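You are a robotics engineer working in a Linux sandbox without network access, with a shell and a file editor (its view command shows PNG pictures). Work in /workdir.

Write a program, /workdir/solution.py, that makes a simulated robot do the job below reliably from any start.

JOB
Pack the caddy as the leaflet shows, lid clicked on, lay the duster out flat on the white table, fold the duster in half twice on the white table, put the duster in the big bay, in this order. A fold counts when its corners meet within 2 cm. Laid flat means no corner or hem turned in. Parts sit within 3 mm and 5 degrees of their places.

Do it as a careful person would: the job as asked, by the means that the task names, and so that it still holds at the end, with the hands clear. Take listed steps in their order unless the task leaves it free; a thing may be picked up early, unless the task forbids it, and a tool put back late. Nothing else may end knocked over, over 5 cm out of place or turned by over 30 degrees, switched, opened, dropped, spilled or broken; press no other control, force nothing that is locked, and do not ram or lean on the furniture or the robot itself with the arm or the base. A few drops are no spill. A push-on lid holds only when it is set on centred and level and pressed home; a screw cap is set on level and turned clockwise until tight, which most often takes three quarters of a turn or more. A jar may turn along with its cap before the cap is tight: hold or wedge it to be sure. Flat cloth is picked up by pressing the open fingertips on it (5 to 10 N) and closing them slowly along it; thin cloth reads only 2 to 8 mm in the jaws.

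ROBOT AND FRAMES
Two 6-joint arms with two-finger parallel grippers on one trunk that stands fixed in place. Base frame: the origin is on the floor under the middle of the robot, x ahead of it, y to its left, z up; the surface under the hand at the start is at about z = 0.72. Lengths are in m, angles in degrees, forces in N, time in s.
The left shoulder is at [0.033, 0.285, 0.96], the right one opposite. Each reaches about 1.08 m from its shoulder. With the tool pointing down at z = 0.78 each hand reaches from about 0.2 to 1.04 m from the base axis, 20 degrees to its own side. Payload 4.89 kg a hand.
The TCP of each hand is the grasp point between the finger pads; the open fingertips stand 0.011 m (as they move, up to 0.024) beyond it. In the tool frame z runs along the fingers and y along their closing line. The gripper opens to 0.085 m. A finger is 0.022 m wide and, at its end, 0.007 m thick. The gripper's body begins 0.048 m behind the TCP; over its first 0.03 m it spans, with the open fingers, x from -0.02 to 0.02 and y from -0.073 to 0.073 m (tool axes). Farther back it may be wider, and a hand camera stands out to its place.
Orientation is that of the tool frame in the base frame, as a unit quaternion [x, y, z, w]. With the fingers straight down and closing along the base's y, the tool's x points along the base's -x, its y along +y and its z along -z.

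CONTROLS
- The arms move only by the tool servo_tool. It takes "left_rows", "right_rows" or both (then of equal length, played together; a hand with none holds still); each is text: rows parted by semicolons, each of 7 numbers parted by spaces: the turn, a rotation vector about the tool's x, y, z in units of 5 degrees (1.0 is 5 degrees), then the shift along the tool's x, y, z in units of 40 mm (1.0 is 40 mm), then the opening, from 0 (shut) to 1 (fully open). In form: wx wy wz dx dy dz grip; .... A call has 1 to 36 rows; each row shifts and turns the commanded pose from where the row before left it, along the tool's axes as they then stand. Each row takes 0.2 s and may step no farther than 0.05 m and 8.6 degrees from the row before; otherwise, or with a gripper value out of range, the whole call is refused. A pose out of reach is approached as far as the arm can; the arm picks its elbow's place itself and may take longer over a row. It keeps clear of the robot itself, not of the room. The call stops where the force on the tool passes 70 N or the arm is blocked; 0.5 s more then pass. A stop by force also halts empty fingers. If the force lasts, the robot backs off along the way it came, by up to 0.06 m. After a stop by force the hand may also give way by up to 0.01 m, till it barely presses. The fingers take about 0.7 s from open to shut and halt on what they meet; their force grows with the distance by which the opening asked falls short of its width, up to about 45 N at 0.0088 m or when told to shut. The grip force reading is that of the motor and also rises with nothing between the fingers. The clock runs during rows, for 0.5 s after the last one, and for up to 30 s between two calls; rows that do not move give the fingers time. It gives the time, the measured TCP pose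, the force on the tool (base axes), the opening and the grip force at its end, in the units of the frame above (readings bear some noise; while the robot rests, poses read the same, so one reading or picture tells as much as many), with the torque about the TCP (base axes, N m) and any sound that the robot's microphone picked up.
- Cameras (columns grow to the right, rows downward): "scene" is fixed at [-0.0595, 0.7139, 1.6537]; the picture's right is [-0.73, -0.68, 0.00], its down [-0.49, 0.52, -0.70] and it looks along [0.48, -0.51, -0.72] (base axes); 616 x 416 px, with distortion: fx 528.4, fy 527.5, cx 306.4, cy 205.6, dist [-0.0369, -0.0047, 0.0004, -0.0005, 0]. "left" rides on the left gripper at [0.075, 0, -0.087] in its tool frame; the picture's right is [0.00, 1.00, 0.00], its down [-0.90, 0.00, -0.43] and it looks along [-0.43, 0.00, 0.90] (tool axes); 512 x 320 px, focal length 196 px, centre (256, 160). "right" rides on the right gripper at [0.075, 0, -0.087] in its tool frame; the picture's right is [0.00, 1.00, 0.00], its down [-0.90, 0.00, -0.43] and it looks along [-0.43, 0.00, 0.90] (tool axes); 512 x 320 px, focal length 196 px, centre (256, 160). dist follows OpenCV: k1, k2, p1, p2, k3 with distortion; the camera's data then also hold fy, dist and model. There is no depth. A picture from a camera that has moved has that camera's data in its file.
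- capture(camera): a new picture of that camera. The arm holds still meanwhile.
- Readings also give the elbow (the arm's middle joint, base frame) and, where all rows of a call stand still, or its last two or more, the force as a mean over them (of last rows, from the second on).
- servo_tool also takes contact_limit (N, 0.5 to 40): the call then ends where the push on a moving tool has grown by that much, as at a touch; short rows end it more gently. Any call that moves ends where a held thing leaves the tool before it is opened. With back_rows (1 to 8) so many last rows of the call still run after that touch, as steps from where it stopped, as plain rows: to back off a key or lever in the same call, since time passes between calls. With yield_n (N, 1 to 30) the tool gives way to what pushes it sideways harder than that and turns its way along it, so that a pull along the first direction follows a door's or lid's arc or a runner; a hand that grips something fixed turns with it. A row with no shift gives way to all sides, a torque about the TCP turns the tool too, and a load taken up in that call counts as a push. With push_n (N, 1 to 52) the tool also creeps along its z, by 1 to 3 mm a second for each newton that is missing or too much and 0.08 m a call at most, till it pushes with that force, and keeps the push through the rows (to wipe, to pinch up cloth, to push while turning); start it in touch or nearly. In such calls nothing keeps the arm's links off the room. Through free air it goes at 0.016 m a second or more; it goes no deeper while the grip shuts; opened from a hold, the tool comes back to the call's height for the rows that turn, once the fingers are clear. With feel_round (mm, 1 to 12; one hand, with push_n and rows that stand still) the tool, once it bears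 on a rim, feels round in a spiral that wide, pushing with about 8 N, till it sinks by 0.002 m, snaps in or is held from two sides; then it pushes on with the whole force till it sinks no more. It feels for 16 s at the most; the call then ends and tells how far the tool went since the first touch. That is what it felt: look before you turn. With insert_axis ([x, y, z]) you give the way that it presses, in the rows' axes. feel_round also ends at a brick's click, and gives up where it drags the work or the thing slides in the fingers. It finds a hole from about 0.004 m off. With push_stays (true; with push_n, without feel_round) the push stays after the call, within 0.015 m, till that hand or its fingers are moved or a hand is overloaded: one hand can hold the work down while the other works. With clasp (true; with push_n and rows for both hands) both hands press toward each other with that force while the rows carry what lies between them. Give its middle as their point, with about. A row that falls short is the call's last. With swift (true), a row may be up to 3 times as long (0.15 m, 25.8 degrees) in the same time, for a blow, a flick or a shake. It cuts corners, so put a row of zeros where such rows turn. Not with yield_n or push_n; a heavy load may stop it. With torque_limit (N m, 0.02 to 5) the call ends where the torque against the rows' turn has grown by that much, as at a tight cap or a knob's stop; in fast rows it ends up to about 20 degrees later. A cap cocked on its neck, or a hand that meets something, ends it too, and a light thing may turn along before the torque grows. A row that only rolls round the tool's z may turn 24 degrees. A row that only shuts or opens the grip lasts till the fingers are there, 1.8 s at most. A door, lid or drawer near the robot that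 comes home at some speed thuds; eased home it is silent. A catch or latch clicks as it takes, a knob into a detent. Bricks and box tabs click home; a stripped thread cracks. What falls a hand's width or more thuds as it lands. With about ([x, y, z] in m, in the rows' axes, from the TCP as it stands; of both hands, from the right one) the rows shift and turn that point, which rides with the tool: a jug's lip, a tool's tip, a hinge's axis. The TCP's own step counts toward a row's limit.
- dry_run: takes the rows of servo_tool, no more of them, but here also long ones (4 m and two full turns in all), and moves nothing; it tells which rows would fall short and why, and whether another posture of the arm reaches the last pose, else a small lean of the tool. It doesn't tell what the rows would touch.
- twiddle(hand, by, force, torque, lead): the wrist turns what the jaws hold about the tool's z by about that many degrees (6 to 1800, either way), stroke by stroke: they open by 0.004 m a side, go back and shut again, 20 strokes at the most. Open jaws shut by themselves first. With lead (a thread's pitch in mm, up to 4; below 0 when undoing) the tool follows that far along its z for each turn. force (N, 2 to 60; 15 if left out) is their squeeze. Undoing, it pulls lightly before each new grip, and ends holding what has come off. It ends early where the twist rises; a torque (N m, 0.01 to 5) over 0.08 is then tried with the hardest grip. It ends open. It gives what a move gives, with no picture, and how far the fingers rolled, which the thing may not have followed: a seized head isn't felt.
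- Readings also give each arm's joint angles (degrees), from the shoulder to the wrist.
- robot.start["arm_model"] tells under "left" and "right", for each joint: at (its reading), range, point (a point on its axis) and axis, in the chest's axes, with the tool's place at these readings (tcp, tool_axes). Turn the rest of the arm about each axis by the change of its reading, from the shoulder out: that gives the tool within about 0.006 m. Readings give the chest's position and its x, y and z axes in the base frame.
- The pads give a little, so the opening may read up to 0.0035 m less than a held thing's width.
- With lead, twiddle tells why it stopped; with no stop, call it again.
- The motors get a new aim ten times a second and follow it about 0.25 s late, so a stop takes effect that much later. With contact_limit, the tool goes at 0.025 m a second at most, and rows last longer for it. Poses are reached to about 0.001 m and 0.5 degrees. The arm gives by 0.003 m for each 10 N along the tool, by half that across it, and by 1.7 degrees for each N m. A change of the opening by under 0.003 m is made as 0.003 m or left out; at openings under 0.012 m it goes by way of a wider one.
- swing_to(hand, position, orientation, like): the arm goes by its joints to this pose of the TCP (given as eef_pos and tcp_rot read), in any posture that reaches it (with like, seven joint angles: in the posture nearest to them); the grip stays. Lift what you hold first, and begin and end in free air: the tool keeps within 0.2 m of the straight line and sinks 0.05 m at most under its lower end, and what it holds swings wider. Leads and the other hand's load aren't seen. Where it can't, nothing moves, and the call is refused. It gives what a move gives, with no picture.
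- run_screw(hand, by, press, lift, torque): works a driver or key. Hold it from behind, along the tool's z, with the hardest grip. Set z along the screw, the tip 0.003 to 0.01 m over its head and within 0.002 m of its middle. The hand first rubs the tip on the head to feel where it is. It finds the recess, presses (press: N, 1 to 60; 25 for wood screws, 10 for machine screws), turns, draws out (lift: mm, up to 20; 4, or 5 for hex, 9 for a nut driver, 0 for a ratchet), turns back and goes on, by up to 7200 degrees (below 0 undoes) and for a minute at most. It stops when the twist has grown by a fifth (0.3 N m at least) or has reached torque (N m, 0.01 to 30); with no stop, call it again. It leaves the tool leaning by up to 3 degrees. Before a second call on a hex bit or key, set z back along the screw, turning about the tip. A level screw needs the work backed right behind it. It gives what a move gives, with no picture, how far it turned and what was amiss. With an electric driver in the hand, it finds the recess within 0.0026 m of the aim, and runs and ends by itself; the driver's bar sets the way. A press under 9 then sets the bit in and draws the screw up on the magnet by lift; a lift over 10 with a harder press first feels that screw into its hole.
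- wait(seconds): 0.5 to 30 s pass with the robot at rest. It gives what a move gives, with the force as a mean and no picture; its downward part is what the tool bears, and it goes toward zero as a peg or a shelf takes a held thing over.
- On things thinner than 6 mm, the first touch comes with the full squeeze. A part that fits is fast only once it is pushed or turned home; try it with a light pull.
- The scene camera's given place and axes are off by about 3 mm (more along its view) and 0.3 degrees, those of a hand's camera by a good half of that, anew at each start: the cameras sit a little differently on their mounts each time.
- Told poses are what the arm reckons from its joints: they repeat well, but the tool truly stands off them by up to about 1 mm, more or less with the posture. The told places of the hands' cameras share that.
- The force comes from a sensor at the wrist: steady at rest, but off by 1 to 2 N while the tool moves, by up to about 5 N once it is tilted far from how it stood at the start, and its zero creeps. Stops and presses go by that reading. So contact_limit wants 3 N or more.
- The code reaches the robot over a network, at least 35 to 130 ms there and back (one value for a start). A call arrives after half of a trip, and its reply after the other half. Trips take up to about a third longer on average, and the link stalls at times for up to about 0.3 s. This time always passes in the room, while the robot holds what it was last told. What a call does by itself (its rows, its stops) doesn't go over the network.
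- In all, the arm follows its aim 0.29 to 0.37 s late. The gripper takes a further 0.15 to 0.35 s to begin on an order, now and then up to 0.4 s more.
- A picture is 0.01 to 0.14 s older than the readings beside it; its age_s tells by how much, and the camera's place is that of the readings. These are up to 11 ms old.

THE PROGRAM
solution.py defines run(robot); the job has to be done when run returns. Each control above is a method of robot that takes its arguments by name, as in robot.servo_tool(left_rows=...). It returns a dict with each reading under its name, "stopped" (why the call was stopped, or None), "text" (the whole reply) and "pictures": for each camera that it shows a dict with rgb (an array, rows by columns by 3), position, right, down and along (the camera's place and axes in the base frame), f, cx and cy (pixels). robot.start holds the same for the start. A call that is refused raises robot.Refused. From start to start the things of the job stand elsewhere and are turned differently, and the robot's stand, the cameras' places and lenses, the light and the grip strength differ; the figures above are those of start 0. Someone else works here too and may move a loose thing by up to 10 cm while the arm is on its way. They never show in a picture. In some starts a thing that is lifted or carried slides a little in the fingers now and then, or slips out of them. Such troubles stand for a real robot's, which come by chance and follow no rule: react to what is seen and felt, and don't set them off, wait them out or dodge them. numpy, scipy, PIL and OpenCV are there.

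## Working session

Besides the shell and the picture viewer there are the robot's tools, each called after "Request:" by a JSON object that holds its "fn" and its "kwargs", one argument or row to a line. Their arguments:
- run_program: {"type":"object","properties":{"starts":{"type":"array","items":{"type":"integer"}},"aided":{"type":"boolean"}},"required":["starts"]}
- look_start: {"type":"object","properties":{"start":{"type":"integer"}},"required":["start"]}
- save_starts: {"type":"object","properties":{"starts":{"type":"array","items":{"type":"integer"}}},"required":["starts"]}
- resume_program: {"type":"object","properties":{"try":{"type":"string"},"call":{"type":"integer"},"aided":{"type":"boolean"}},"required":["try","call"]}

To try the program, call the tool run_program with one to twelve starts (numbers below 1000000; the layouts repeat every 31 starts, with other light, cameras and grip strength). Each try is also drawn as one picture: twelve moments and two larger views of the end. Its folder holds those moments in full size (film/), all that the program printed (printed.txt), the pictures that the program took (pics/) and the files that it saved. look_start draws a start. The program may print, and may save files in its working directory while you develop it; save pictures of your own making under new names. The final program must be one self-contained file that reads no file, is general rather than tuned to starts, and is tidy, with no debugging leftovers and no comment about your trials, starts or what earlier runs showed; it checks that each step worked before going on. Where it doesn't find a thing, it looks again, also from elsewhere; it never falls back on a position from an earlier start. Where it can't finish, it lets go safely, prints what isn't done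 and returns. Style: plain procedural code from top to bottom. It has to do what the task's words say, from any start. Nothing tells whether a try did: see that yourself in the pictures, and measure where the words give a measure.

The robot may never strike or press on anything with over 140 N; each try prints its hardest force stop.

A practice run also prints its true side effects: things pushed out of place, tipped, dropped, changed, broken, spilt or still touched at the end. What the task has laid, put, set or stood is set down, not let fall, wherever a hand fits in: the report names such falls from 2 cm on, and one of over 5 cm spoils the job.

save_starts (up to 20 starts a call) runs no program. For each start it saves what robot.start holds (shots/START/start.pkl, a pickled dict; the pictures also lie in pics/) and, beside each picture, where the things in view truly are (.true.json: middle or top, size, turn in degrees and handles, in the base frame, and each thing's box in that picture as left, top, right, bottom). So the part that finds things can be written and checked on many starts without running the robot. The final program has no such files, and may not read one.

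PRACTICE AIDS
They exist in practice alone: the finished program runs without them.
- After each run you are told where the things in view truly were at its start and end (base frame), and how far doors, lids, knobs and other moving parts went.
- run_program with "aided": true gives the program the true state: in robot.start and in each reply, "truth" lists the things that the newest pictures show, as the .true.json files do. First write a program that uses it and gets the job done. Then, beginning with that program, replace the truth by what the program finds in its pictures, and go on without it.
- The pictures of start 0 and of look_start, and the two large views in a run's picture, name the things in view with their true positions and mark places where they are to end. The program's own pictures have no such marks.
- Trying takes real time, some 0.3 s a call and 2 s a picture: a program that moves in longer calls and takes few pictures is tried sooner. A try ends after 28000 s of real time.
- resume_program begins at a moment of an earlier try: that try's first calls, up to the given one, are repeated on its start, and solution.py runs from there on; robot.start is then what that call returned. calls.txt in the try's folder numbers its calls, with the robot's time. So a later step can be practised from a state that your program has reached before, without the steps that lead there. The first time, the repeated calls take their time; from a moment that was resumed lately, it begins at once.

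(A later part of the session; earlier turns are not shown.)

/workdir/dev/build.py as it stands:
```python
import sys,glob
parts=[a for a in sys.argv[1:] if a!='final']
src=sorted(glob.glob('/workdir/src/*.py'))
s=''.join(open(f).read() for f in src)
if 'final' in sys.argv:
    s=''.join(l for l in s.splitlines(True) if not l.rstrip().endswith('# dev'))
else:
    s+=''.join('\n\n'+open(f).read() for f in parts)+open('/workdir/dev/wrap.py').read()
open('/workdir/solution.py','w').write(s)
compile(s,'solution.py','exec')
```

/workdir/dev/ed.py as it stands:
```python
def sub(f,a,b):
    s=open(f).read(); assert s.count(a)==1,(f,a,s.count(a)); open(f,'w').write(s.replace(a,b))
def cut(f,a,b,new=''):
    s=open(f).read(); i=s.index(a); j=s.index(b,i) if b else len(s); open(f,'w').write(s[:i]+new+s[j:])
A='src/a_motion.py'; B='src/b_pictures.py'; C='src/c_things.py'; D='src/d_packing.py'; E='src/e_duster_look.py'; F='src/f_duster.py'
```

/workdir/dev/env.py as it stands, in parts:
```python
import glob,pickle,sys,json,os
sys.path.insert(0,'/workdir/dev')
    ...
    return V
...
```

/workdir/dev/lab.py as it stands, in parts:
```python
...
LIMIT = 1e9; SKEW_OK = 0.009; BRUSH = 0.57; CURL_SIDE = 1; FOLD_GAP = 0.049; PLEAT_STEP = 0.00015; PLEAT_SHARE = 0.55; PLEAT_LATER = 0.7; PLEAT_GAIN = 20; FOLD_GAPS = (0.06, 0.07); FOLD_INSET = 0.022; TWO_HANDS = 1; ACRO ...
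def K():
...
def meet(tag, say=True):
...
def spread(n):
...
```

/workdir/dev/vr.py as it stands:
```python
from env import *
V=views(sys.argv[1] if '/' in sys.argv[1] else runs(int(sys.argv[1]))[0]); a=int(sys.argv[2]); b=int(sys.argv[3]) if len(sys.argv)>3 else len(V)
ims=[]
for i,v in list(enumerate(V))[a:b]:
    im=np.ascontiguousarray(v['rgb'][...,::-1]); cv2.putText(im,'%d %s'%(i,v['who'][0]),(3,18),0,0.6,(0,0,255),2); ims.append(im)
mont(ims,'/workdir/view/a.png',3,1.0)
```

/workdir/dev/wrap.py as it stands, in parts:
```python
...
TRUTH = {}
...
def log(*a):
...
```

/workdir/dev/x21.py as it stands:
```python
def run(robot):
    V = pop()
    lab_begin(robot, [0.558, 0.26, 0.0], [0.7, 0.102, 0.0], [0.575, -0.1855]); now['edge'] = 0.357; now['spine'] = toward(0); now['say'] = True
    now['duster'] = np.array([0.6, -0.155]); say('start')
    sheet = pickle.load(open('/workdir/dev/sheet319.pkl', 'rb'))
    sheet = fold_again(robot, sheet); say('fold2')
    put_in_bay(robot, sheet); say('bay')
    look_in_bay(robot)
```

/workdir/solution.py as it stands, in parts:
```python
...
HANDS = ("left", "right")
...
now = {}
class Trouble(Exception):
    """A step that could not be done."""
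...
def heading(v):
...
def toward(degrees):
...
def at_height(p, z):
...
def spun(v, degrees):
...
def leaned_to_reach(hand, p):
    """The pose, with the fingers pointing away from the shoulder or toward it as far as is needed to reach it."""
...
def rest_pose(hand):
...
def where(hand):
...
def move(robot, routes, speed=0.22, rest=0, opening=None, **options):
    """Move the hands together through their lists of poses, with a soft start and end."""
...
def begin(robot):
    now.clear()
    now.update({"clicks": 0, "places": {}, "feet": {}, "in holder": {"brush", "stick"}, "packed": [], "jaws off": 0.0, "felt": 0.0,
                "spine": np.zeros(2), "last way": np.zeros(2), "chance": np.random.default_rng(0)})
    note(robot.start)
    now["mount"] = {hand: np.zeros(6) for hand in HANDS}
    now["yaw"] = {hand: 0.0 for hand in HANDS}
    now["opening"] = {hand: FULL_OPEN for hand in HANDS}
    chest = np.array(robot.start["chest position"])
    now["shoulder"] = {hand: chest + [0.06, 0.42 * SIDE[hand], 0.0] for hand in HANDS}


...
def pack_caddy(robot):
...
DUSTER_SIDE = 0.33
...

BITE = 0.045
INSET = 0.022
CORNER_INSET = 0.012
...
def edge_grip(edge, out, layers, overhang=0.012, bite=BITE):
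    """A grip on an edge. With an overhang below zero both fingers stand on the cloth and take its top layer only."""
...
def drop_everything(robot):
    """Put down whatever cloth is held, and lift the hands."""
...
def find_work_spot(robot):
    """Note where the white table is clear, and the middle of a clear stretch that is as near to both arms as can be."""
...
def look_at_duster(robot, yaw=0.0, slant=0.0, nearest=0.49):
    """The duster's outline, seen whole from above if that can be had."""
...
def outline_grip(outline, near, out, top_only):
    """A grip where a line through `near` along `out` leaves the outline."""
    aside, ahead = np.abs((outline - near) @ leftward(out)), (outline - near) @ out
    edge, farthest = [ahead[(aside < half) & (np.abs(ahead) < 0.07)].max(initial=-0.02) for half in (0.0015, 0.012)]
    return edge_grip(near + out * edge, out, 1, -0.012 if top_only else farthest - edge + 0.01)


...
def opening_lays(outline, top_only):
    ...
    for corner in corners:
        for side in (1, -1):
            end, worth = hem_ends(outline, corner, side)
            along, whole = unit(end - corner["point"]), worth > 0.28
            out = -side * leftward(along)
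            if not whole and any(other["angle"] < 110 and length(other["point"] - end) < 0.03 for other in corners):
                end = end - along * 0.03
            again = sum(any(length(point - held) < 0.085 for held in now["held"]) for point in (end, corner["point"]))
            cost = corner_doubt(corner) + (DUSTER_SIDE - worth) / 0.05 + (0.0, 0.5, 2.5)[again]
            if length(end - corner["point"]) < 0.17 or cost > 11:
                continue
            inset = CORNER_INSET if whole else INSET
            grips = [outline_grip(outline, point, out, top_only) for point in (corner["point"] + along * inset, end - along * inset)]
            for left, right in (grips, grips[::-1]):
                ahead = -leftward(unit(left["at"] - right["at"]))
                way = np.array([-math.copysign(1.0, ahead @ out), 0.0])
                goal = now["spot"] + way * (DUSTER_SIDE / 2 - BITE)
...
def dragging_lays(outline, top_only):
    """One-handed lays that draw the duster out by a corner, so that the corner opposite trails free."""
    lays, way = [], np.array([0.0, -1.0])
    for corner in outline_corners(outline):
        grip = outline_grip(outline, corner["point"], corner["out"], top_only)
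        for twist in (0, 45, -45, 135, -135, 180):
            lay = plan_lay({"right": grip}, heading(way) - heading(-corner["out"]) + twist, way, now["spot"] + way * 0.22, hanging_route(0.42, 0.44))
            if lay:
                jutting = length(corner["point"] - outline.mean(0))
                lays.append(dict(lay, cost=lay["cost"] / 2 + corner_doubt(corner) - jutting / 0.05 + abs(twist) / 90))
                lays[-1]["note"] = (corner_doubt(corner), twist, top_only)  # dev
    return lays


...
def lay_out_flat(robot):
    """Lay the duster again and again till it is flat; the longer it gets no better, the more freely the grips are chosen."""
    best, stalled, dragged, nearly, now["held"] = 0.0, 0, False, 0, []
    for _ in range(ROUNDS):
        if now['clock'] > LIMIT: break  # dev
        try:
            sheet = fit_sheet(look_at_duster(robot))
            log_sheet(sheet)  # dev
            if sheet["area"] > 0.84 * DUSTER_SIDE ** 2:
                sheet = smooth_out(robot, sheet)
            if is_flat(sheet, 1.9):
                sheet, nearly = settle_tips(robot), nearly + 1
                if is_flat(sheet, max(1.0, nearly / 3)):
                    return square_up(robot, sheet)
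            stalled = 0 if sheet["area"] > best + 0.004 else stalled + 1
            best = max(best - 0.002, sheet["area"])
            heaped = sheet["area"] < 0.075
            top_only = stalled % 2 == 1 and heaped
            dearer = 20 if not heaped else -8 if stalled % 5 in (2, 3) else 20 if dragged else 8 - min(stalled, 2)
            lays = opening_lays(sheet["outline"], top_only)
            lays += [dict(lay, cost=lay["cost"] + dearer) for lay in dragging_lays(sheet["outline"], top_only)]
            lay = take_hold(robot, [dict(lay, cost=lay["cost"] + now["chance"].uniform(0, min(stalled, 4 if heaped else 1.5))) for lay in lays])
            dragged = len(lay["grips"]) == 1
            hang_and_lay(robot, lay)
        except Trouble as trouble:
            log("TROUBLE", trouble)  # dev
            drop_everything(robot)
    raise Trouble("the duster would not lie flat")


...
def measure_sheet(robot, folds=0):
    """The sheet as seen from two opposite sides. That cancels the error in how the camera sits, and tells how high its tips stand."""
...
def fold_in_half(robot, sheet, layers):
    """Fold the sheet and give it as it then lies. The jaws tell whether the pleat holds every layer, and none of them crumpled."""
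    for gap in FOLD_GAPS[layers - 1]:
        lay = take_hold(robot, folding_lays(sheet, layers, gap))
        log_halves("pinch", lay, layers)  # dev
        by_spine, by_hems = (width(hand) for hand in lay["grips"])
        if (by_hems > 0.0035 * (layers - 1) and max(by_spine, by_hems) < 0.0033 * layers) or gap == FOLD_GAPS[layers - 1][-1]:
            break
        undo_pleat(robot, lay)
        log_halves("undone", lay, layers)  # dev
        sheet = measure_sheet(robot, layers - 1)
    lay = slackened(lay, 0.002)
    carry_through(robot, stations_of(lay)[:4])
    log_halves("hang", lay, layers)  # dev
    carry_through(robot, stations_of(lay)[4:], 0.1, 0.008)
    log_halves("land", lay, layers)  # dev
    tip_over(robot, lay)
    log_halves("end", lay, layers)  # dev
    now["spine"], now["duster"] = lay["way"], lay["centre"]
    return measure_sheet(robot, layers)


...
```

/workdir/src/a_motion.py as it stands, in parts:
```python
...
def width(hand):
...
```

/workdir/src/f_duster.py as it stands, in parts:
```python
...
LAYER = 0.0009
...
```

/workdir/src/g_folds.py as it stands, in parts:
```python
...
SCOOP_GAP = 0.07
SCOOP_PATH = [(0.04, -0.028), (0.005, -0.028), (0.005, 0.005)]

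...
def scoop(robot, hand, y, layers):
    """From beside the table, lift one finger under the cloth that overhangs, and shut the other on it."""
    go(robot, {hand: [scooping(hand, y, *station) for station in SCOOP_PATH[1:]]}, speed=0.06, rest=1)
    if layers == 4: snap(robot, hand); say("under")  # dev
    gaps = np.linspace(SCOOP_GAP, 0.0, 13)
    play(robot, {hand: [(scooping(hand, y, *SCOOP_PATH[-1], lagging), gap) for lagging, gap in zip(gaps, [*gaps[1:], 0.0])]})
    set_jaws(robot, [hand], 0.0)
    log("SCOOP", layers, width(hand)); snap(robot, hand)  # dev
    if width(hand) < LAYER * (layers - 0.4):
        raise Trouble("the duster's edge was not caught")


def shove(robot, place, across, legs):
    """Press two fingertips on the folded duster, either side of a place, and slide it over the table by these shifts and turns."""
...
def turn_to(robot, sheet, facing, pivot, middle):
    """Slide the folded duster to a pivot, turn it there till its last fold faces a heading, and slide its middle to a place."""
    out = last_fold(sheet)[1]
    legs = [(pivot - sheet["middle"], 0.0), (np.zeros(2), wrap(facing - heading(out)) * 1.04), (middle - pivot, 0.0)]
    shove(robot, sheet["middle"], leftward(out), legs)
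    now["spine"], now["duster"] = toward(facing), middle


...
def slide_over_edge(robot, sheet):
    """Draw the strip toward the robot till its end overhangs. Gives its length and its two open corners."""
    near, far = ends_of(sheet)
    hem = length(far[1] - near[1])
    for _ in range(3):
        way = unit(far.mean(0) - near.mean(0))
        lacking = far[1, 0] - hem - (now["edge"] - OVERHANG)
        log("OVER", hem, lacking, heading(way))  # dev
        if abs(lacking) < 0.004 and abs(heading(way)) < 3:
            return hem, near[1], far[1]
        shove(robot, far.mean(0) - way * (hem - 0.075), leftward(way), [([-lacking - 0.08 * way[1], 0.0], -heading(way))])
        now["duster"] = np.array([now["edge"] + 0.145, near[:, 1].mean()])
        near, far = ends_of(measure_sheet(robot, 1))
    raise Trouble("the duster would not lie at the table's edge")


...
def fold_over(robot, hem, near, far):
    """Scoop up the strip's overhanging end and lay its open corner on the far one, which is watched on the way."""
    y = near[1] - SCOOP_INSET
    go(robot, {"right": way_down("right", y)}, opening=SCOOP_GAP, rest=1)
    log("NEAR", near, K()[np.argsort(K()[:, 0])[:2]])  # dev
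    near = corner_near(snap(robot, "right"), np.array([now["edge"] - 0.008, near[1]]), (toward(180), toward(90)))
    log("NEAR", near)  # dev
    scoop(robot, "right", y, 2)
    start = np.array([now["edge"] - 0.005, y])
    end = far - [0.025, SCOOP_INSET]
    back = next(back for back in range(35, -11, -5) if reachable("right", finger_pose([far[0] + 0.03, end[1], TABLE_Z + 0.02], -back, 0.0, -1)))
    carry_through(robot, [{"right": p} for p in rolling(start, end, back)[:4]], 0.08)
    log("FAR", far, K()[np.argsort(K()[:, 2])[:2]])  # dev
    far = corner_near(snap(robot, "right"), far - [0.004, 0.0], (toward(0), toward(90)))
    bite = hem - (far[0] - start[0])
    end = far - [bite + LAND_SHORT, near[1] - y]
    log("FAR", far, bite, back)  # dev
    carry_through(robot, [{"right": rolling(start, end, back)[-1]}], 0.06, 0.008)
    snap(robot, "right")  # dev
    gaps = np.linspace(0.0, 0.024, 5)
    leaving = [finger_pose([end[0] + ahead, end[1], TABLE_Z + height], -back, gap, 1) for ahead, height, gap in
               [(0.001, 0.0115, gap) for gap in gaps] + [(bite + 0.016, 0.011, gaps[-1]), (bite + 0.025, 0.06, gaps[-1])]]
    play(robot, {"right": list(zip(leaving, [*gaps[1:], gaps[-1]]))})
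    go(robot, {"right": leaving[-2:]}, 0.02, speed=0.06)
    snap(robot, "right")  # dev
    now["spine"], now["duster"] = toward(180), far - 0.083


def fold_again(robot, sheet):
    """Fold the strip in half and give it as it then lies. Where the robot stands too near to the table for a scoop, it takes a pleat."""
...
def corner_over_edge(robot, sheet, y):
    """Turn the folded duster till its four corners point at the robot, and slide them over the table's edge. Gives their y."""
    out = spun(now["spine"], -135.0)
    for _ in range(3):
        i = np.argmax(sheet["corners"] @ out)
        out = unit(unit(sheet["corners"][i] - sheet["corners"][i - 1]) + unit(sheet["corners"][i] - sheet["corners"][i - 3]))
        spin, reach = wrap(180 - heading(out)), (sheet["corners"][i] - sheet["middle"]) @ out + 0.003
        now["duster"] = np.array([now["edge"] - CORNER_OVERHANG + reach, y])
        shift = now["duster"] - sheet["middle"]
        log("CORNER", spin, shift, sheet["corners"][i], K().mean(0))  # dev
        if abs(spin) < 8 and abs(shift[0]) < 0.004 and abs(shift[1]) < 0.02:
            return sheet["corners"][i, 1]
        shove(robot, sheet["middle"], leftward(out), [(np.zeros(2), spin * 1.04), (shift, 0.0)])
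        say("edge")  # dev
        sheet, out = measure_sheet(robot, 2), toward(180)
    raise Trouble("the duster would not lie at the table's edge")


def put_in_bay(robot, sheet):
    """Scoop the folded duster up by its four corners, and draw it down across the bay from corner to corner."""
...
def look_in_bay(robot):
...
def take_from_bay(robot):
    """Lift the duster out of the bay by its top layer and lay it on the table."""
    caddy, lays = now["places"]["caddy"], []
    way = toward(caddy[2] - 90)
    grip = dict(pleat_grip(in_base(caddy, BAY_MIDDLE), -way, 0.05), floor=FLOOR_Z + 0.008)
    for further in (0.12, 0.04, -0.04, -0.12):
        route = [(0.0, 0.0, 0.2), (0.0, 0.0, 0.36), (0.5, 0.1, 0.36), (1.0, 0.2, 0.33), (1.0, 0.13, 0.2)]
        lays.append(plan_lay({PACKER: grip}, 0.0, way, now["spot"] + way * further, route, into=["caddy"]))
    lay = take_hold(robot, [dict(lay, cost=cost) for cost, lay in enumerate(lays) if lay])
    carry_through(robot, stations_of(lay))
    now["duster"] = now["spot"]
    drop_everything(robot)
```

Request:
{"fn": "resume_program", "kwargs": {
  "try": "057_start319",
  "call": 145,
  "aided": true
}}

```text
start 319: the program ran to its end; ended at 416 s after 65 calls; force stops 0; side effects: wk duster is still touched; picture: runs/073_start319/film.png
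truly, at the start (base frame, m): little wax tin middle [0.486, 0.102, 0.736], turned -165.0 degrees; cork block middle [0.57, 0.108, 0.735], turned -82.0 degrees; dark filler stick middle [0.724, 0.11, 0.755], turned -72.0 degrees; wax brush middle [0.676, 0.094, 0.767], turned -72.0 degrees; red wax lid middle [0.455, -0.005, 0.725], turned 49.0 degrees; duster middle [0.515, -0.21, 0.745], its own corners [[0.58, -0.203, 0.721], [0.567, -0.315, 0.721], [0.559, -0.193, 0.783], [0.431, -0.117, 0.721]], 23% lying open; white table top [0.667, -0.01, 0.72], turned -90.0 degrees; big bay top [0.594, 0.26, 0.725], turned -90.0 degrees; caddy leaflet middle [0.873, 0.328, 0.853], turned -89.0 degrees; polishing caddy middle [0.558, 0.26, 0.734], turned -90.0 degrees; brush holder middle [0.7, 0.102, 0.73], turned -72.0 degrees
truly, at the end (base frame, m): little wax tin middle [0.486, 0.102, 0.736], turned -165.0 degrees; cork block middle [0.57, 0.108, 0.735], turned -82.0 degrees; dark filler stick middle [0.724, 0.11, 0.755], turned -72.0 degrees; wax brush middle [0.676, 0.094, 0.767], turned -72.0 degrees; red wax lid middle [0.399, 0.025, 0.725], turned 26.0 degrees; duster middle [0.429, -0.095, 0.723], its own corners [[0.341, -0.1, 0.753], [0.341, -0.097, 0.751], [0.343, -0.099, 0.746], [0.341, -0.103, 0.754]], 25% lying open; white table top [0.667, -0.01, 0.72], turned -90.0 degrees; big bay top [0.594, 0.26, 0.725], turned -90.0 degrees; polishing caddy middle [0.558, 0.26, 0.734], turned -90.0 degrees; brush holder middle [0.7, 0.102, 0.73], turned -72.0 degrees; corner cap middle [0.438, -0.825, 0.739], turned -90.0 degrees; upright divider middle [0.603, -0.825, 0.768], turned -90.0 degrees; corner cap middle [0.438, -0.867, 0.739], turned -90.0 degrees
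LAND_SHORT=0.0
start  (521 -322 1) (523 -326 1) (521 12 1) (522 11 2) top 0.728 spread 338 275.0
fold2  (675 -49 7) (673 -49 9) (676 -49 1) (677 -50 1) top 0.734 spread 9 365.6
edge   (332 -100 6) (334 -102 7) (332 -99 -4) (331 -98 -1) top 0.733 spread 12 386.7
ready  (332 -100 6) (334 -102 7) (332 -99 -4) (331 -98 -1) top 0.733 spread 12 409.4
under  (345 -100 32) (345 -103 32) (345 -99 24) (344 -97 27) top 0.752 spread 9 411.8
<run_path>.Trouble: the duster's edge was not caught
```

```bash
cd /workdir; grep -E "^(CORNER|SCOOP|SHEET2)" runs/073_start319/log.txt | tail -7 | cut -c1-200; grep -E "scoop<put" runs/073_start319/log.txt | cut -c1-200; grep -h "^SCOOP" runs/06[6-9]*/log.txt runs/07*/log.txt | tr '\n' ' '; cd dev; python3 vr.py 73 11
```

```text
SHEET2 0.474 [0.1593, 0.329, 0.158, 0.3232] [0.0008, 0.0029, 0.0005, 0.0026] h [-4.0, -2.0, 4.0, 0.0] true [-12.0, -12.0, 2.0, 2.0] [[-3.0, 0.0], [-5.0, 160.0], [-2.0, 159.0], [5.0, 2.0]]
SCOOP 2 0.002
SHEET2 0.2384 [0.1651, 0.1613, 0.1587, 0.1612] [0.0033, 0.0023, 0.0014, 0.0015] h [7.0, 9.0, -2.0, 5.0] true [9.0, 9.0, 1.0, 9.0] [[162.0, -1.0], [159.0, 164.0], [2.0, 161.0], [1.0, 3.0]]
CORNER 135.2644 [-0.1466, 0.0411] [0.6724, -0.0525] [0.6752, -0.0492, 0.7245]
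SHEET2 0.2409 [0.1633, 0.1641, 0.1575, 0.1634] [0.004, 0.0035, 0.0024, 0.0024] h [3.0, 1.0, 8.0, 4.0] true [-4.0, 7.0, 7.0, -1.0] [[0.0, -0.0], [-121.0, 103.0], [-224.0, -25.0], [-107.0, -123.0]]
CORNER -4.3765 [0.004, -0.001] [0.3316, -0.0989] [0.3323, -0.0998, 0.722]
SCOOP 4 0.0031
#61 411.8 scoop<put_in_bay   L8[0.3767 -0.0989 0.7567|90.0 30.2 -0.1] F[-0.2, 0.5, -0.8] w0.0703
#62 capture 16 left scoop<put_in_bay [[0.345, -0.1, 0.752], [0.344, -0.097, 0.747], [0.345, -0.099, 0.744], [0.345, -0.103, 0.752]] 0.26 0.752
#63 415.2 scoop<put_in_bay   L13[0.3422 -0.0992 0.7491|90.1 30.4 -0.1] F[2.3, 0.4, 6.4] w0.0031
#64 416.1 set_jaws<scoop<put_in_bay   L1[0.3423 -0.0992 0.7490|90.0 30.2 -0.1] F[2.1, 0.3, 6.7] w0.0031
#65 capture 17 left scoop<put_in_bay [[0.341, -0.1, 0.753], [0.341, -0.097, 0.751], [0.343, -0.099, 0.746], [0.341, -0.103, 0.754]] 0.25 0.754
SCOOP 0.002 SCOOP 2 0.002 SCOOP 4 0.0123 SCOOP 2 0.0 SCOOP 2 0.002 SCOOP 4 0.0039 SCOOP 2 0.002 SCOOP 4 0.0031 
```

View /workdir/view/a.png

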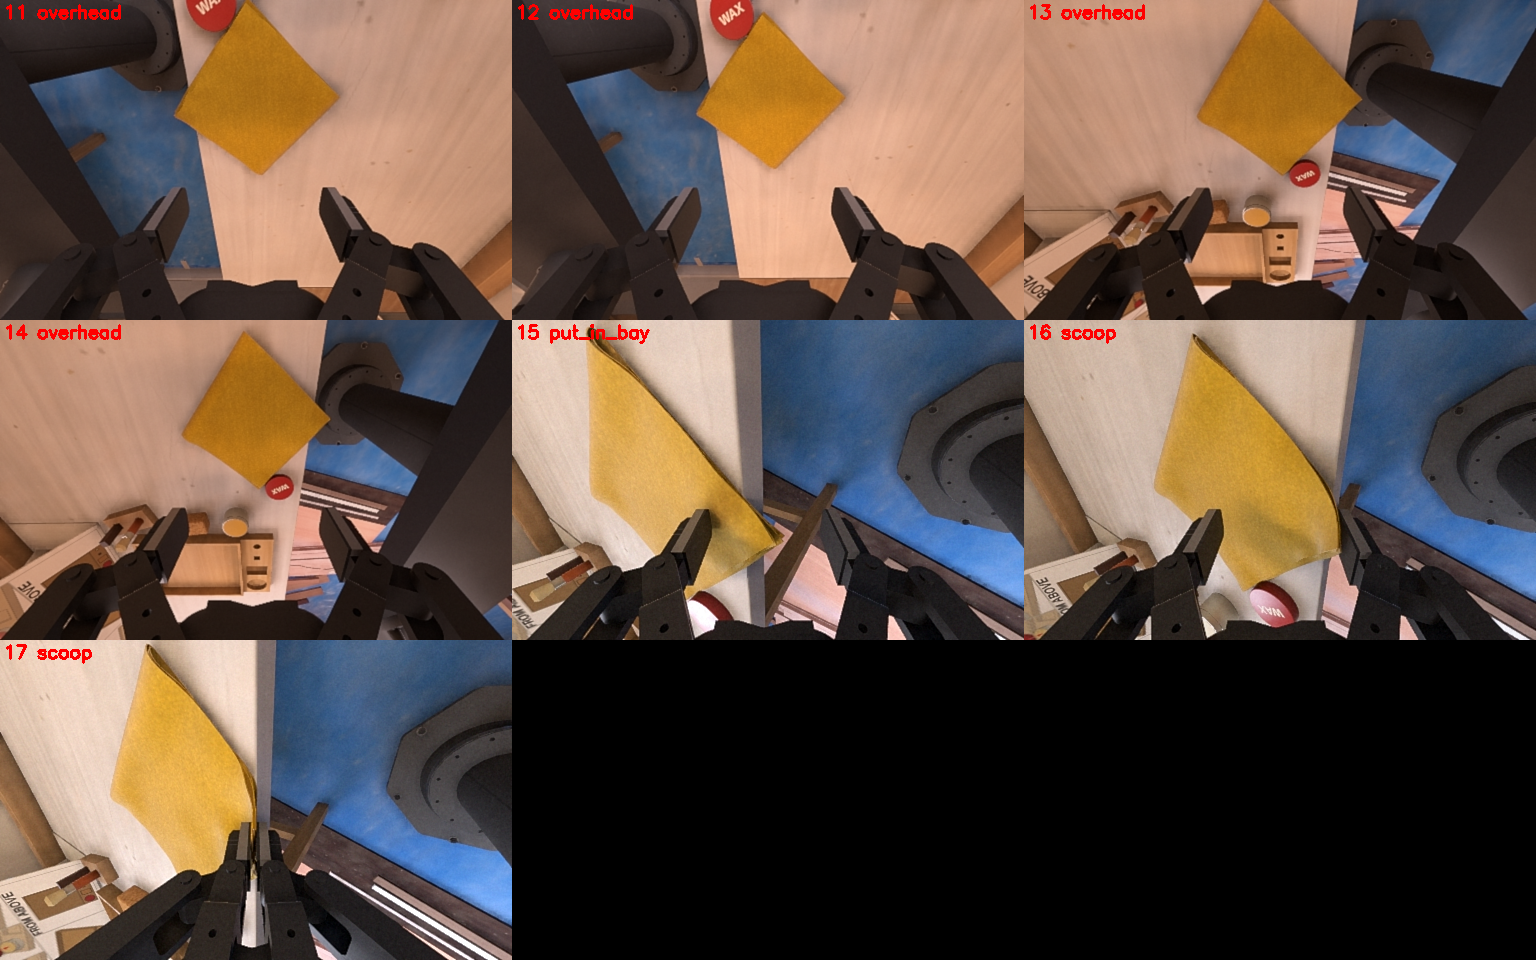

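```bash
cd /workdir; python3 - <<'E'
import sys; sys.path.insert(0,'dev')
from ed import *
G='src/g_folds.py'
sub(G,'if width(hand) < LAYER * (layers - 0.4):','if width(hand) < 0.0007 + 0.00055 * layers:')
sub(G,'[(0.04, -0.028), (0.005, -0.028), (0.005, 0.005)]','[(0.04, -0.026), (0.005, -0.026), (0.005, 0.006)]')
E
python3 dev/build.py dev/lab.py dev/x21.py; echo "LAND_SHORT=0.0" > dev/queue.txt
```

```text
(no output)
```

Request:
{"fn": "resume_program", "kwargs": {
  "try": "057_start319",
  "call": 145,
  "aided": true
}}

```text
start 319: the program ran to its end; ended at 444 s after 76 calls; force stops 0; side effects: none; picture: runs/074_start319/film.png
truly, at the start (base frame, m): little wax tin middle [0.486, 0.102, 0.736], turned -165.0 degrees; cork block middle [0.57, 0.108, 0.735], turned -82.0 degrees; dark filler stick middle [0.724, 0.11, 0.755], turned -72.0 degrees; wax brush middle [0.676, 0.094, 0.767], turned -72.0 degrees; red wax lid middle [0.455, -0.005, 0.725], turned 49.0 degrees; duster middle [0.515, -0.21, 0.745], its own corners [[0.58, -0.203, 0.721], [0.567, -0.315, 0.721], [0.559, -0.193, 0.783], [0.431, -0.117, 0.721]], 23% lying open; white table top [0.667, -0.01, 0.72], turned -90.0 degrees; big bay top [0.594, 0.26, 0.725], turned -90.0 degrees; caddy leaflet middle [0.873, 0.328, 0.853], turned -89.0 degrees; polishing caddy middle [0.558, 0.26, 0.734], turned -90.0 degrees; brush holder middle [0.7, 0.102, 0.73], turned -72.0 degrees
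truly, at the end (base frame, m): little wax tin middle [0.486, 0.102, 0.736], turned -165.0 degrees; cork block middle [0.57, 0.108, 0.735], turned -82.0 degrees; dark filler stick middle [0.724, 0.11, 0.755], turned -72.0 degrees; wax brush middle [0.68, 0.099, 0.768], turned -74.0 degrees; red wax lid middle [0.393, 0.027, 0.725], turned 15.0 degrees; duster middle [0.581, 0.271, 0.735], its own corners [[0.508, 0.346, 0.732], [0.512, 0.351, 0.727], [0.51, 0.35, 0.727], [0.506, 0.342, 0.735]], 23% lying open; white table top [0.667, -0.01, 0.72], turned -90.0 degrees; big bay top [0.594, 0.26, 0.725], turned -90.0 degrees; polishing caddy middle [0.558, 0.26, 0.734], turned -90.0 degrees; brush holder middle [0.7, 0.102, 0.73], turned -72.0 degrees; caddy leaflet middle [0.873, 0.328, 0.853], turned -89.0 degrees; corner cap middle [0.438, -0.825, 0.739], turned -90.0 degrees; upright divider middle [0.603, -0.825, 0.768], turned -90.0 degrees; corner cap middle [0.438, -0.867, 0.739], turned -90.0 degrees
LAND_SHORT=0.0
start  (521 -322 1) (523 -326 1) (521 12 1) (522 11 2) top 0.728 spread 338 275.0
fold2  (675 -47 7) (673 -47 10) (677 -47 1) (679 -48 1) top 0.734 spread 11 364.4
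edge   (336 -103 7) (337 -104 9) (335 -100 -2) (334 -98 1) top 0.733 spread 12 385.4
ready  (336 -103 7) (338 -104 9) (335 -100 -2) (334 -98 1) top 0.733 spread 12 407.8
under  (346 -103 29) (346 -105 29) (346 -99 23) (345 -98 25) top 0.749 spread 8 410.2
scoop  (342 -103 31) (342 -105 33) (344 -101 26) (343 -98 30) top 0.753 spread 8 414.5
hang   (700 154 291) (697 151 291) (700 156 285) (702 158 288) top 1.011 spread 9 423.8
land   (520 333 42) (517 330 44) (522 332 37) (524 335 40) top 0.764 spread 9 429.8
bay    (508 346 12) (506 342 15) (510 350 7) (512 351 7) top 0.757 spread 13 433.9
```

```bash
cd /workdir/dev; python3 vr.py 74 17
```

```text
(no output)
```

View /workdir/view/a.png

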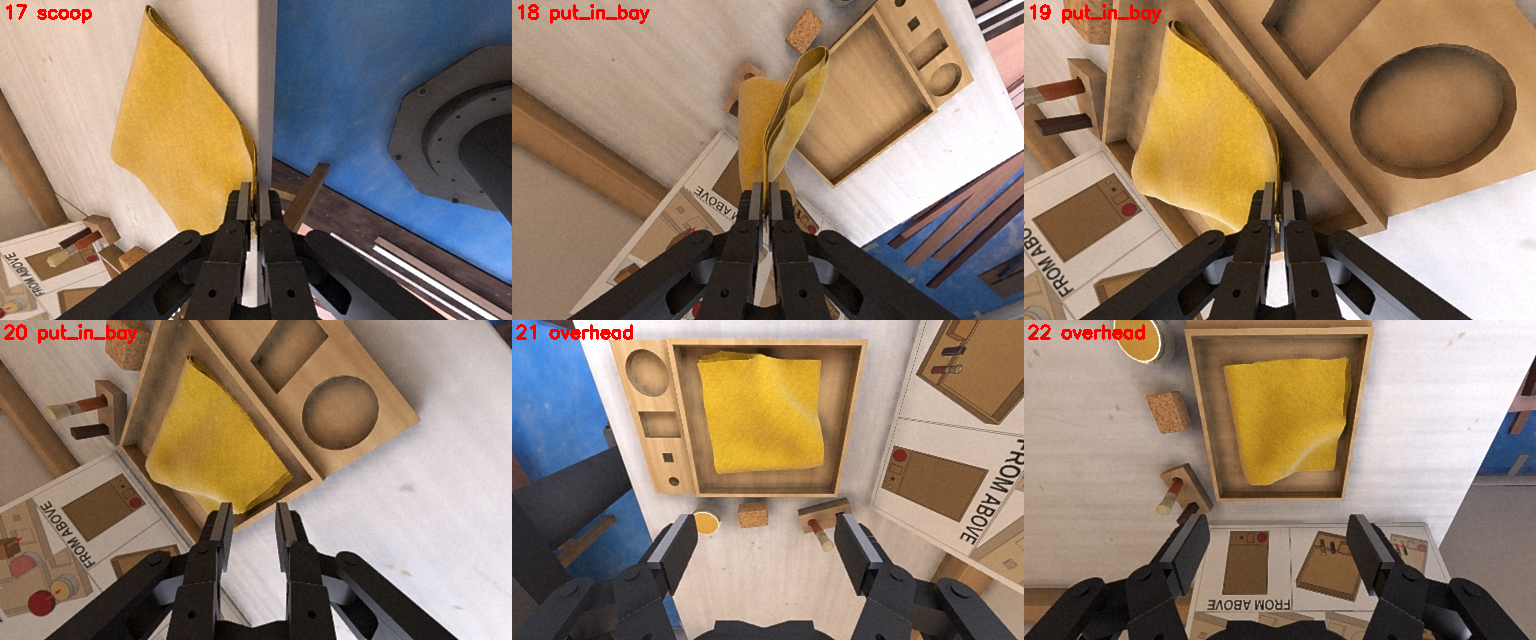

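```bash
cd /workdir
sed -n '/^def cork_is_down/,$p' src/d_packing.py; cat dev/wrap.py | head -70
```

```text
def cork_is_down(robot):
    """Feel the cork's top with the shut fingertips: with one end on the rim it looks much the same, but stands higher."""
    p = level_pose(PACKER, seat_of("cork")[:2], PARTS["cork"]["rest"] + PARTS["cork"]["height"], 0.0, 0.0)
    go(robot, {PACKER: raised(p, 0.035)}, opening=0.0, rest=2)
    move(robot, {PACKER: raised(p, -0.004)}, contact_limit=4)
    proud = where(PACKER)[2] - p[2]
    log("PROUD", proud)  # dev
    move(robot, {PACKER: raised(p, 0.035)}, speed=0.1)
    return proud < 0.0035


def put_in(robot, name):
    """One try to take a part and seat it. Tells whether it now sits in its seat."""
    hold = take(robot, name)
    if hold is None:
        if ("colours", name) not in now or name in now["in holder"]:
            raise Trouble("the %s could not be gripped" % name)
        return recover(robot, name)
    now["in holder"].discard(name)
    now["clicks"] = 0
    by_ends = now["thick"] > PARTS[name]["size"][1]
    for _ in range(0 if by_ends else 2):
        hold = aim(robot, name, hold)
        if hold is None:
            return recover(robot, name)
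        if lower_in(robot, name, seated_pose(name, hold)):
            release(robot, PARTS[name]["height"] - PARTS[name]["grip"] + 0.025)
            return sits_right(robot, name) or recover(robot, name)
        if not holds():
            return recover(robot, name)
    set_down(robot, name, load_of(name, hold), turned_about(hold, (-50, 130) if by_ends else (0, 40)))
    return recover(robot, name)


def pack(robot, name):
    for _ in range(6):
        if put_in(robot, name):
            now["places"][name], now["feet"][name] = seat_of(name), PARTS[name]["rest"]
            if press_lid(robot) if name == "lid" else name != "cork" or cork_is_down(robot):
                now["packed"].append(name)
                return
            bring_to_table(robot, name, look_for(robot, name))
            recover(robot, name)
    raise Trouble("the %s would not go into its place" % name)


def pack_caddy(robot):
    views = find_caddy(robot)
    find_parts(robot, ("holder", "cork", "tin", "lid"), views)
    learn_camera(robot)
    for name in PARTS:
        pack(robot, name)


# ---- development only
import pickle, traceback, time as _time
_log = open('log.txt', 'w')
_views = []
TRUTH = {}
TN = {'tin': 'little wax tin', 'lid': 'red wax lid', 'cork': 'cork block', 'brush': 'wax brush', 'stick': 'dark filler stick', 'caddy': 'polishing caddy', 'holder': 'brush holder'}
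def log(*a):
    print(*[np.round(x, 4).tolist() if isinstance(x, np.ndarray) else (round(x, 4) if isinstance(x, float) else x) for x in a], file=_log, flush=True)
def print_(*a):
    log('PRINT', *a); print(*a)
def log_lay(lay):
    if _views: _views[-1]['lay'] = lay
    log('LAY', len(_views) - 1, np.array(lay.get('note', 0), float), 'cost', lay['cost'], 'way', lay['way'], 'spin', lay['spin'], *lay['poses'].values())
def true_skew(sheet):
    if 'duster' not in TRUTH: return 0.0
    K = np.array(TRUTH['duster']['own_corners'])[:, :2]
    K = K[[np.argmin(np.linalg.norm(K - c, axis=1)) for c in sheet['corners']]]
    return np.array([length(K[0] - K[2]), length(K[1] - K[3])])
class Logged:
    def __init__(self, robot):
        self.robot = robot; self.start = robot.start; self.Refused = robot.Refused; self.n = 0
        for t in robot.start.get('truth', []): TRUTH[t['name']] = t
    def __getattr__(self, name):
        def call(**kw):
            r = getattr(self.robot, name)(**kw)
            self.n += 1
            for t in r.get('truth', []): TRUTH[t['name']] = t
            who = '<'.join(f.name for f in traceback.extract_stack()[-2:-7:-1] if f.name not in ('play', 'move', 'go', 'run', '<module>', '_run', 'snap'))
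            if name == 'dry_run':
                log('#%d' % self.n, 'dry', r['text'].replace('\n', ' | ')[:260])
            elif name == 'capture':
                d = [t for t in r.get('truth', []) if t['name'] == 'duster']
                log('#%d' % self.n, 'capture', len(_views), kw['camera'], who, *([d[0]['own_corners'], d[0]['lies_open'], d[0]['top_z']] if d else []))
            else:
                s = ''
                for h in HANDS:
                    if h + '_rows' in kw or (name != 'servo_tool' and h + '_eef_pos' in r):
                        if h + '_eef_pos' not in r: continue
                        p = pose_from_axes(np.array(r[h + '_eef_pos']), Rotation.from_quat(r[h + '_tcp_rot']).as_matrix(), 0)
                        s += ' %s%d[%.4f %.4f %.4f|%.1f %.1f %.1f] F%s w%.4f' % (h[0].upper(), kw.get(h + '_rows', '').count(';') + 1, *p, r[h + '_force'], r[h + '_grip_width'])
                        if 'press' in who or 'pinch' in who or 'smooth' in who: s += ' T%s' % r[h + '_torque']
                if 'duster' in TRUTH and not any(f.name == 'pack_caddy' for f in traceback.extract_stack()) and 'overhead' not in who: s += '\n   K ' + str(np.round(np.array(TRUTH['duster']['own_corners']) * 1000).astype(int).tolist())
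                extra = [l for l in r['text'].split('\n') if not l.startswith(('clock', 'left_', 'right_', 'chest', 'left joints', 'right joints', 'stops so far'))]
                log('#%d' % self.n, r.get('clock'), who, {k: v for k, v in kw.items() if not k.endswith('_rows')} or '', s, *extra)
            return r
        return call
_snap = snap
def snap(robot, hand):
    v = _snap(robot, hand)
    _views.append({**{k: x for k, x in v.items() if k not in ('colour', 'free', 'rgb')}, 'png': cv2.imencode('.png', v['rgb'])[1], 'truth': dict(TRUTH), 'call': robot.n,
                   'who': [f.name for f in traceback.extract_stack()[-2:-7:-1]]})
    return v
_run = run
def run(robot):
    try:
        _run(Logged(robot))
    except Exception:
        log(traceback.format_exc()); print(traceback.format_exc().splitlines()[-1][:200])
    finally:
        pickle.dump(_views, open('views.pkl', 'wb'))
```

```bash
cd /workdir; python3 - <<'E'
import sys; sys.path.insert(0,'dev')
from ed import *
G='src/g_folds.py'
# top-only grips, and a leaning toward the open side of a folded duster
sub(F,'''    return edge_grip(near + out * edge, out, 1, -0.012 if top_only else farthest - edge + 0.01)''',
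'''    return edge_grip(near + out * edge, out, 1, *((-0.01, TOP_BITE) if top_only else (farthest - edge + 0.01,)))''')
sub(F,'BITE = 0.045\n','BITE, TOP_BITE = 0.045, 0.028\n')
sub(F,'''/ 0.05 + (0.0, 0.5, 2.5)[again]''','''/ 0.05 + (0.0, 0.5, 2.5)[again] - 4 * out @ now["open"]''')
sub(F,'''- jutting / 0.05 + abs(twist) / 90))''','''- jutting / 0.05 + abs(twist) / 90 - 8 * corner["out"] @ now["open"]))''')
sub(F,'''    best, stalled, dragged, nearly, now["held"] = 0.0, 0, False, 0, []''','''    best, stalled, dragged, nearly, now["held"] = 0.0, 0, False, 0, []''')
sub(F,'''            top_only = stalled % 2 == 1 and heaped
''','''            top_only = heaped and (stalled % 2 == 1 or now["open"].any())
''')
sub(F,'''            dragged = len(lay["grips"]) == 1
''','''            dragged, now["open"] = len(lay["grips"]) == 1, np.zeros(2)
''')
sub(F,'''    now["spine"], now["duster"] = lay["way"], lay["centre"]
''','''    now["spine"], now["open"], now["duster"] = lay["way"], -lay["way"] * (layers == 1), lay["centre"]
''')
sub(A,'"spine": np.zeros(2), ','"spine": np.zeros(2), "open": np.zeros(2), ')
sub(G,'''    now["spine"], now["duster"] = toward(facing), middle
''','''    now["spine"], now["open"], now["duster"] = toward(facing), spun(now["open"], facing - heading(out)), middle
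''')
sub(G,'''now["spine"], now["duster"] = toward(180), far - 0.083''','''now["spine"], now["open"], now["duster"] = toward(180), toward(45), far - 0.083''')
sub(G,'''    out = spun(now["spine"], -135.0)
    for _ in range(3):
        i = np.argmax(sheet["corners"] @ out)''','''    for _ in range(3):
        i = np.argmax(sheet["corners"] @ now["open"])''')
sub(G,'''sheet, out = measure_sheet(robot, 2), toward(180)''','''sheet, now["open"] = measure_sheet(robot, 2), toward(180)''')
sub(G,'''        if abs(spin) < 8 and abs(shift[0]) < 0.004 and''','''        if abs(spin) < 8 and abs(shift[0]) < 0.005 and''')
sub(G,'''    now["duster"] = now["spot"]
    drop_everything(robot)''','''    now["duster"], now["open"] = now["spot"], np.zeros(2)
    drop_everything(robot)


def draw_back(robot):
    """Slide a duster that lies at the table's edge back to the work spot."""
    outline = look_at_duster(robot)
    if outline[:, 0].min() < now["edge"] + 0.01:
        place = outline.mean(0)
        shove(robot, place, toward(90), [(np.array([max(0.08, now["spot"][0] - place[0]), 0.0]), 0.0)])
        now["duster"] = now["spot"]''')
open('src/h_run.py','w').write('''

# ---------------------------------------------------------------- the job

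def make_sure_of_fold(sheet, folds):
    """A fold that misses its mark leaves the outline too large, or notched at a corner."""
    wanted = np.array([0.5, 0.5, 1.0, 1.0] if folds == 1 else [0.5] * 4) * DUSTER_SIDE - 0.005
    log("CHECK", folds, np.sort(sheet["sides"]) - wanted, sheet["corner gaps"], sheet["hem gaps"]); meet("fold%d" % folds, False)  # dev
    if np.abs(np.sort(sheet["sides"]) - wanted).max() > SIDE_OK or sheet["corner gaps"].max() > GAP_OK:
        raise Trouble("the corners did not meet in fold %d" % folds)
    return sheet


def stow_duster(robot):
    """Lay out the duster, fold it twice and put it in the bay. A step that fails starts all that over."""
    for _ in range(ATTEMPTS):
        sheet = lay_out_flat(robot)
        meet("flat", False); variant()  # dev
        try:
            sheet = make_sure_of_fold(fold_in_half(robot, sheet, 1), 1)
            sheet = make_sure_of_fold(fold_again(robot, sheet), 2)
            put_in_bay(robot, sheet)
            meet("bay")  # dev
            look_in_bay(robot)
            if now["clock"] < LIMIT - 200: take_from_bay(robot); continue  # dev
            return
        except Trouble as trouble:
            log("TROUBLE", trouble); meet("trouble", False)  # dev
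            drop_everything(robot)
            draw_back(robot)
    raise Trouble("the duster would not fold")


def run(robot):
    begin(robot)
    undone = "The caddy is not packed, and the duster is not folded and put away"
    try:
        pack_caddy(robot)
        undone = "The duster is not folded and put away"
        find_work_spot(robot)
        stow_duster(robot)
    except (Trouble, robot.Refused) as trouble:
        print("%s: %s." % (undone, trouble))
    move(robot, {hand: [leaned_to_reach(hand, at_height(where(hand), max(0.95, where(hand)[2]))), rest_pose(hand)] for hand in HANDS})
''')
s=open('dev/lab.py').read()
s+='''SIDE_OK = 0.02; GAP_OK = 0.02; ATTEMPTS = 5; LIMIT = 760
def variant():
    global BAY_ROUTE
    k = int(now['clock'] * 10) % 2; log('VARIANT', k)
    BAY_ROUTE = (((0.24, 0.27, 0.0), (0.235, 0.235, 0.0), (0.13, 0.125, -15.0), (0.045, 0.04, -30.0), (0.0, 0.02, -30.0)),
                 ((0.215, 0.27, 0.0), (0.21, 0.22, 0.0), (0.11, 0.12, -15.0), (0.028, 0.04, -30.0), (0.0, 0.02, -30.0)))[k]
BAY_REACH = 0.088
def say(tag):
    k = K(); log('SAY %-6s' % tag, ' '.join('(%d %d %d)' % tuple(np.round(q * 1000 - [0, 0, 720])) for q in k), 'top', TRUTH['duster']['top_z'], 'spread', round(spread(2) * 1000), now['clock'])
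'''
open('dev/lab.py','w').write(s)
E
grep -n "^def run\|_run = run" dev/wrap.py; python3 dev/build.py dev/lab.py; python3 -m pyflakes solution.py 2>/dev/null | head; cd dev; python3 -c "from env import *"
```

```text
55:_run = run
56:def run(robot):
```

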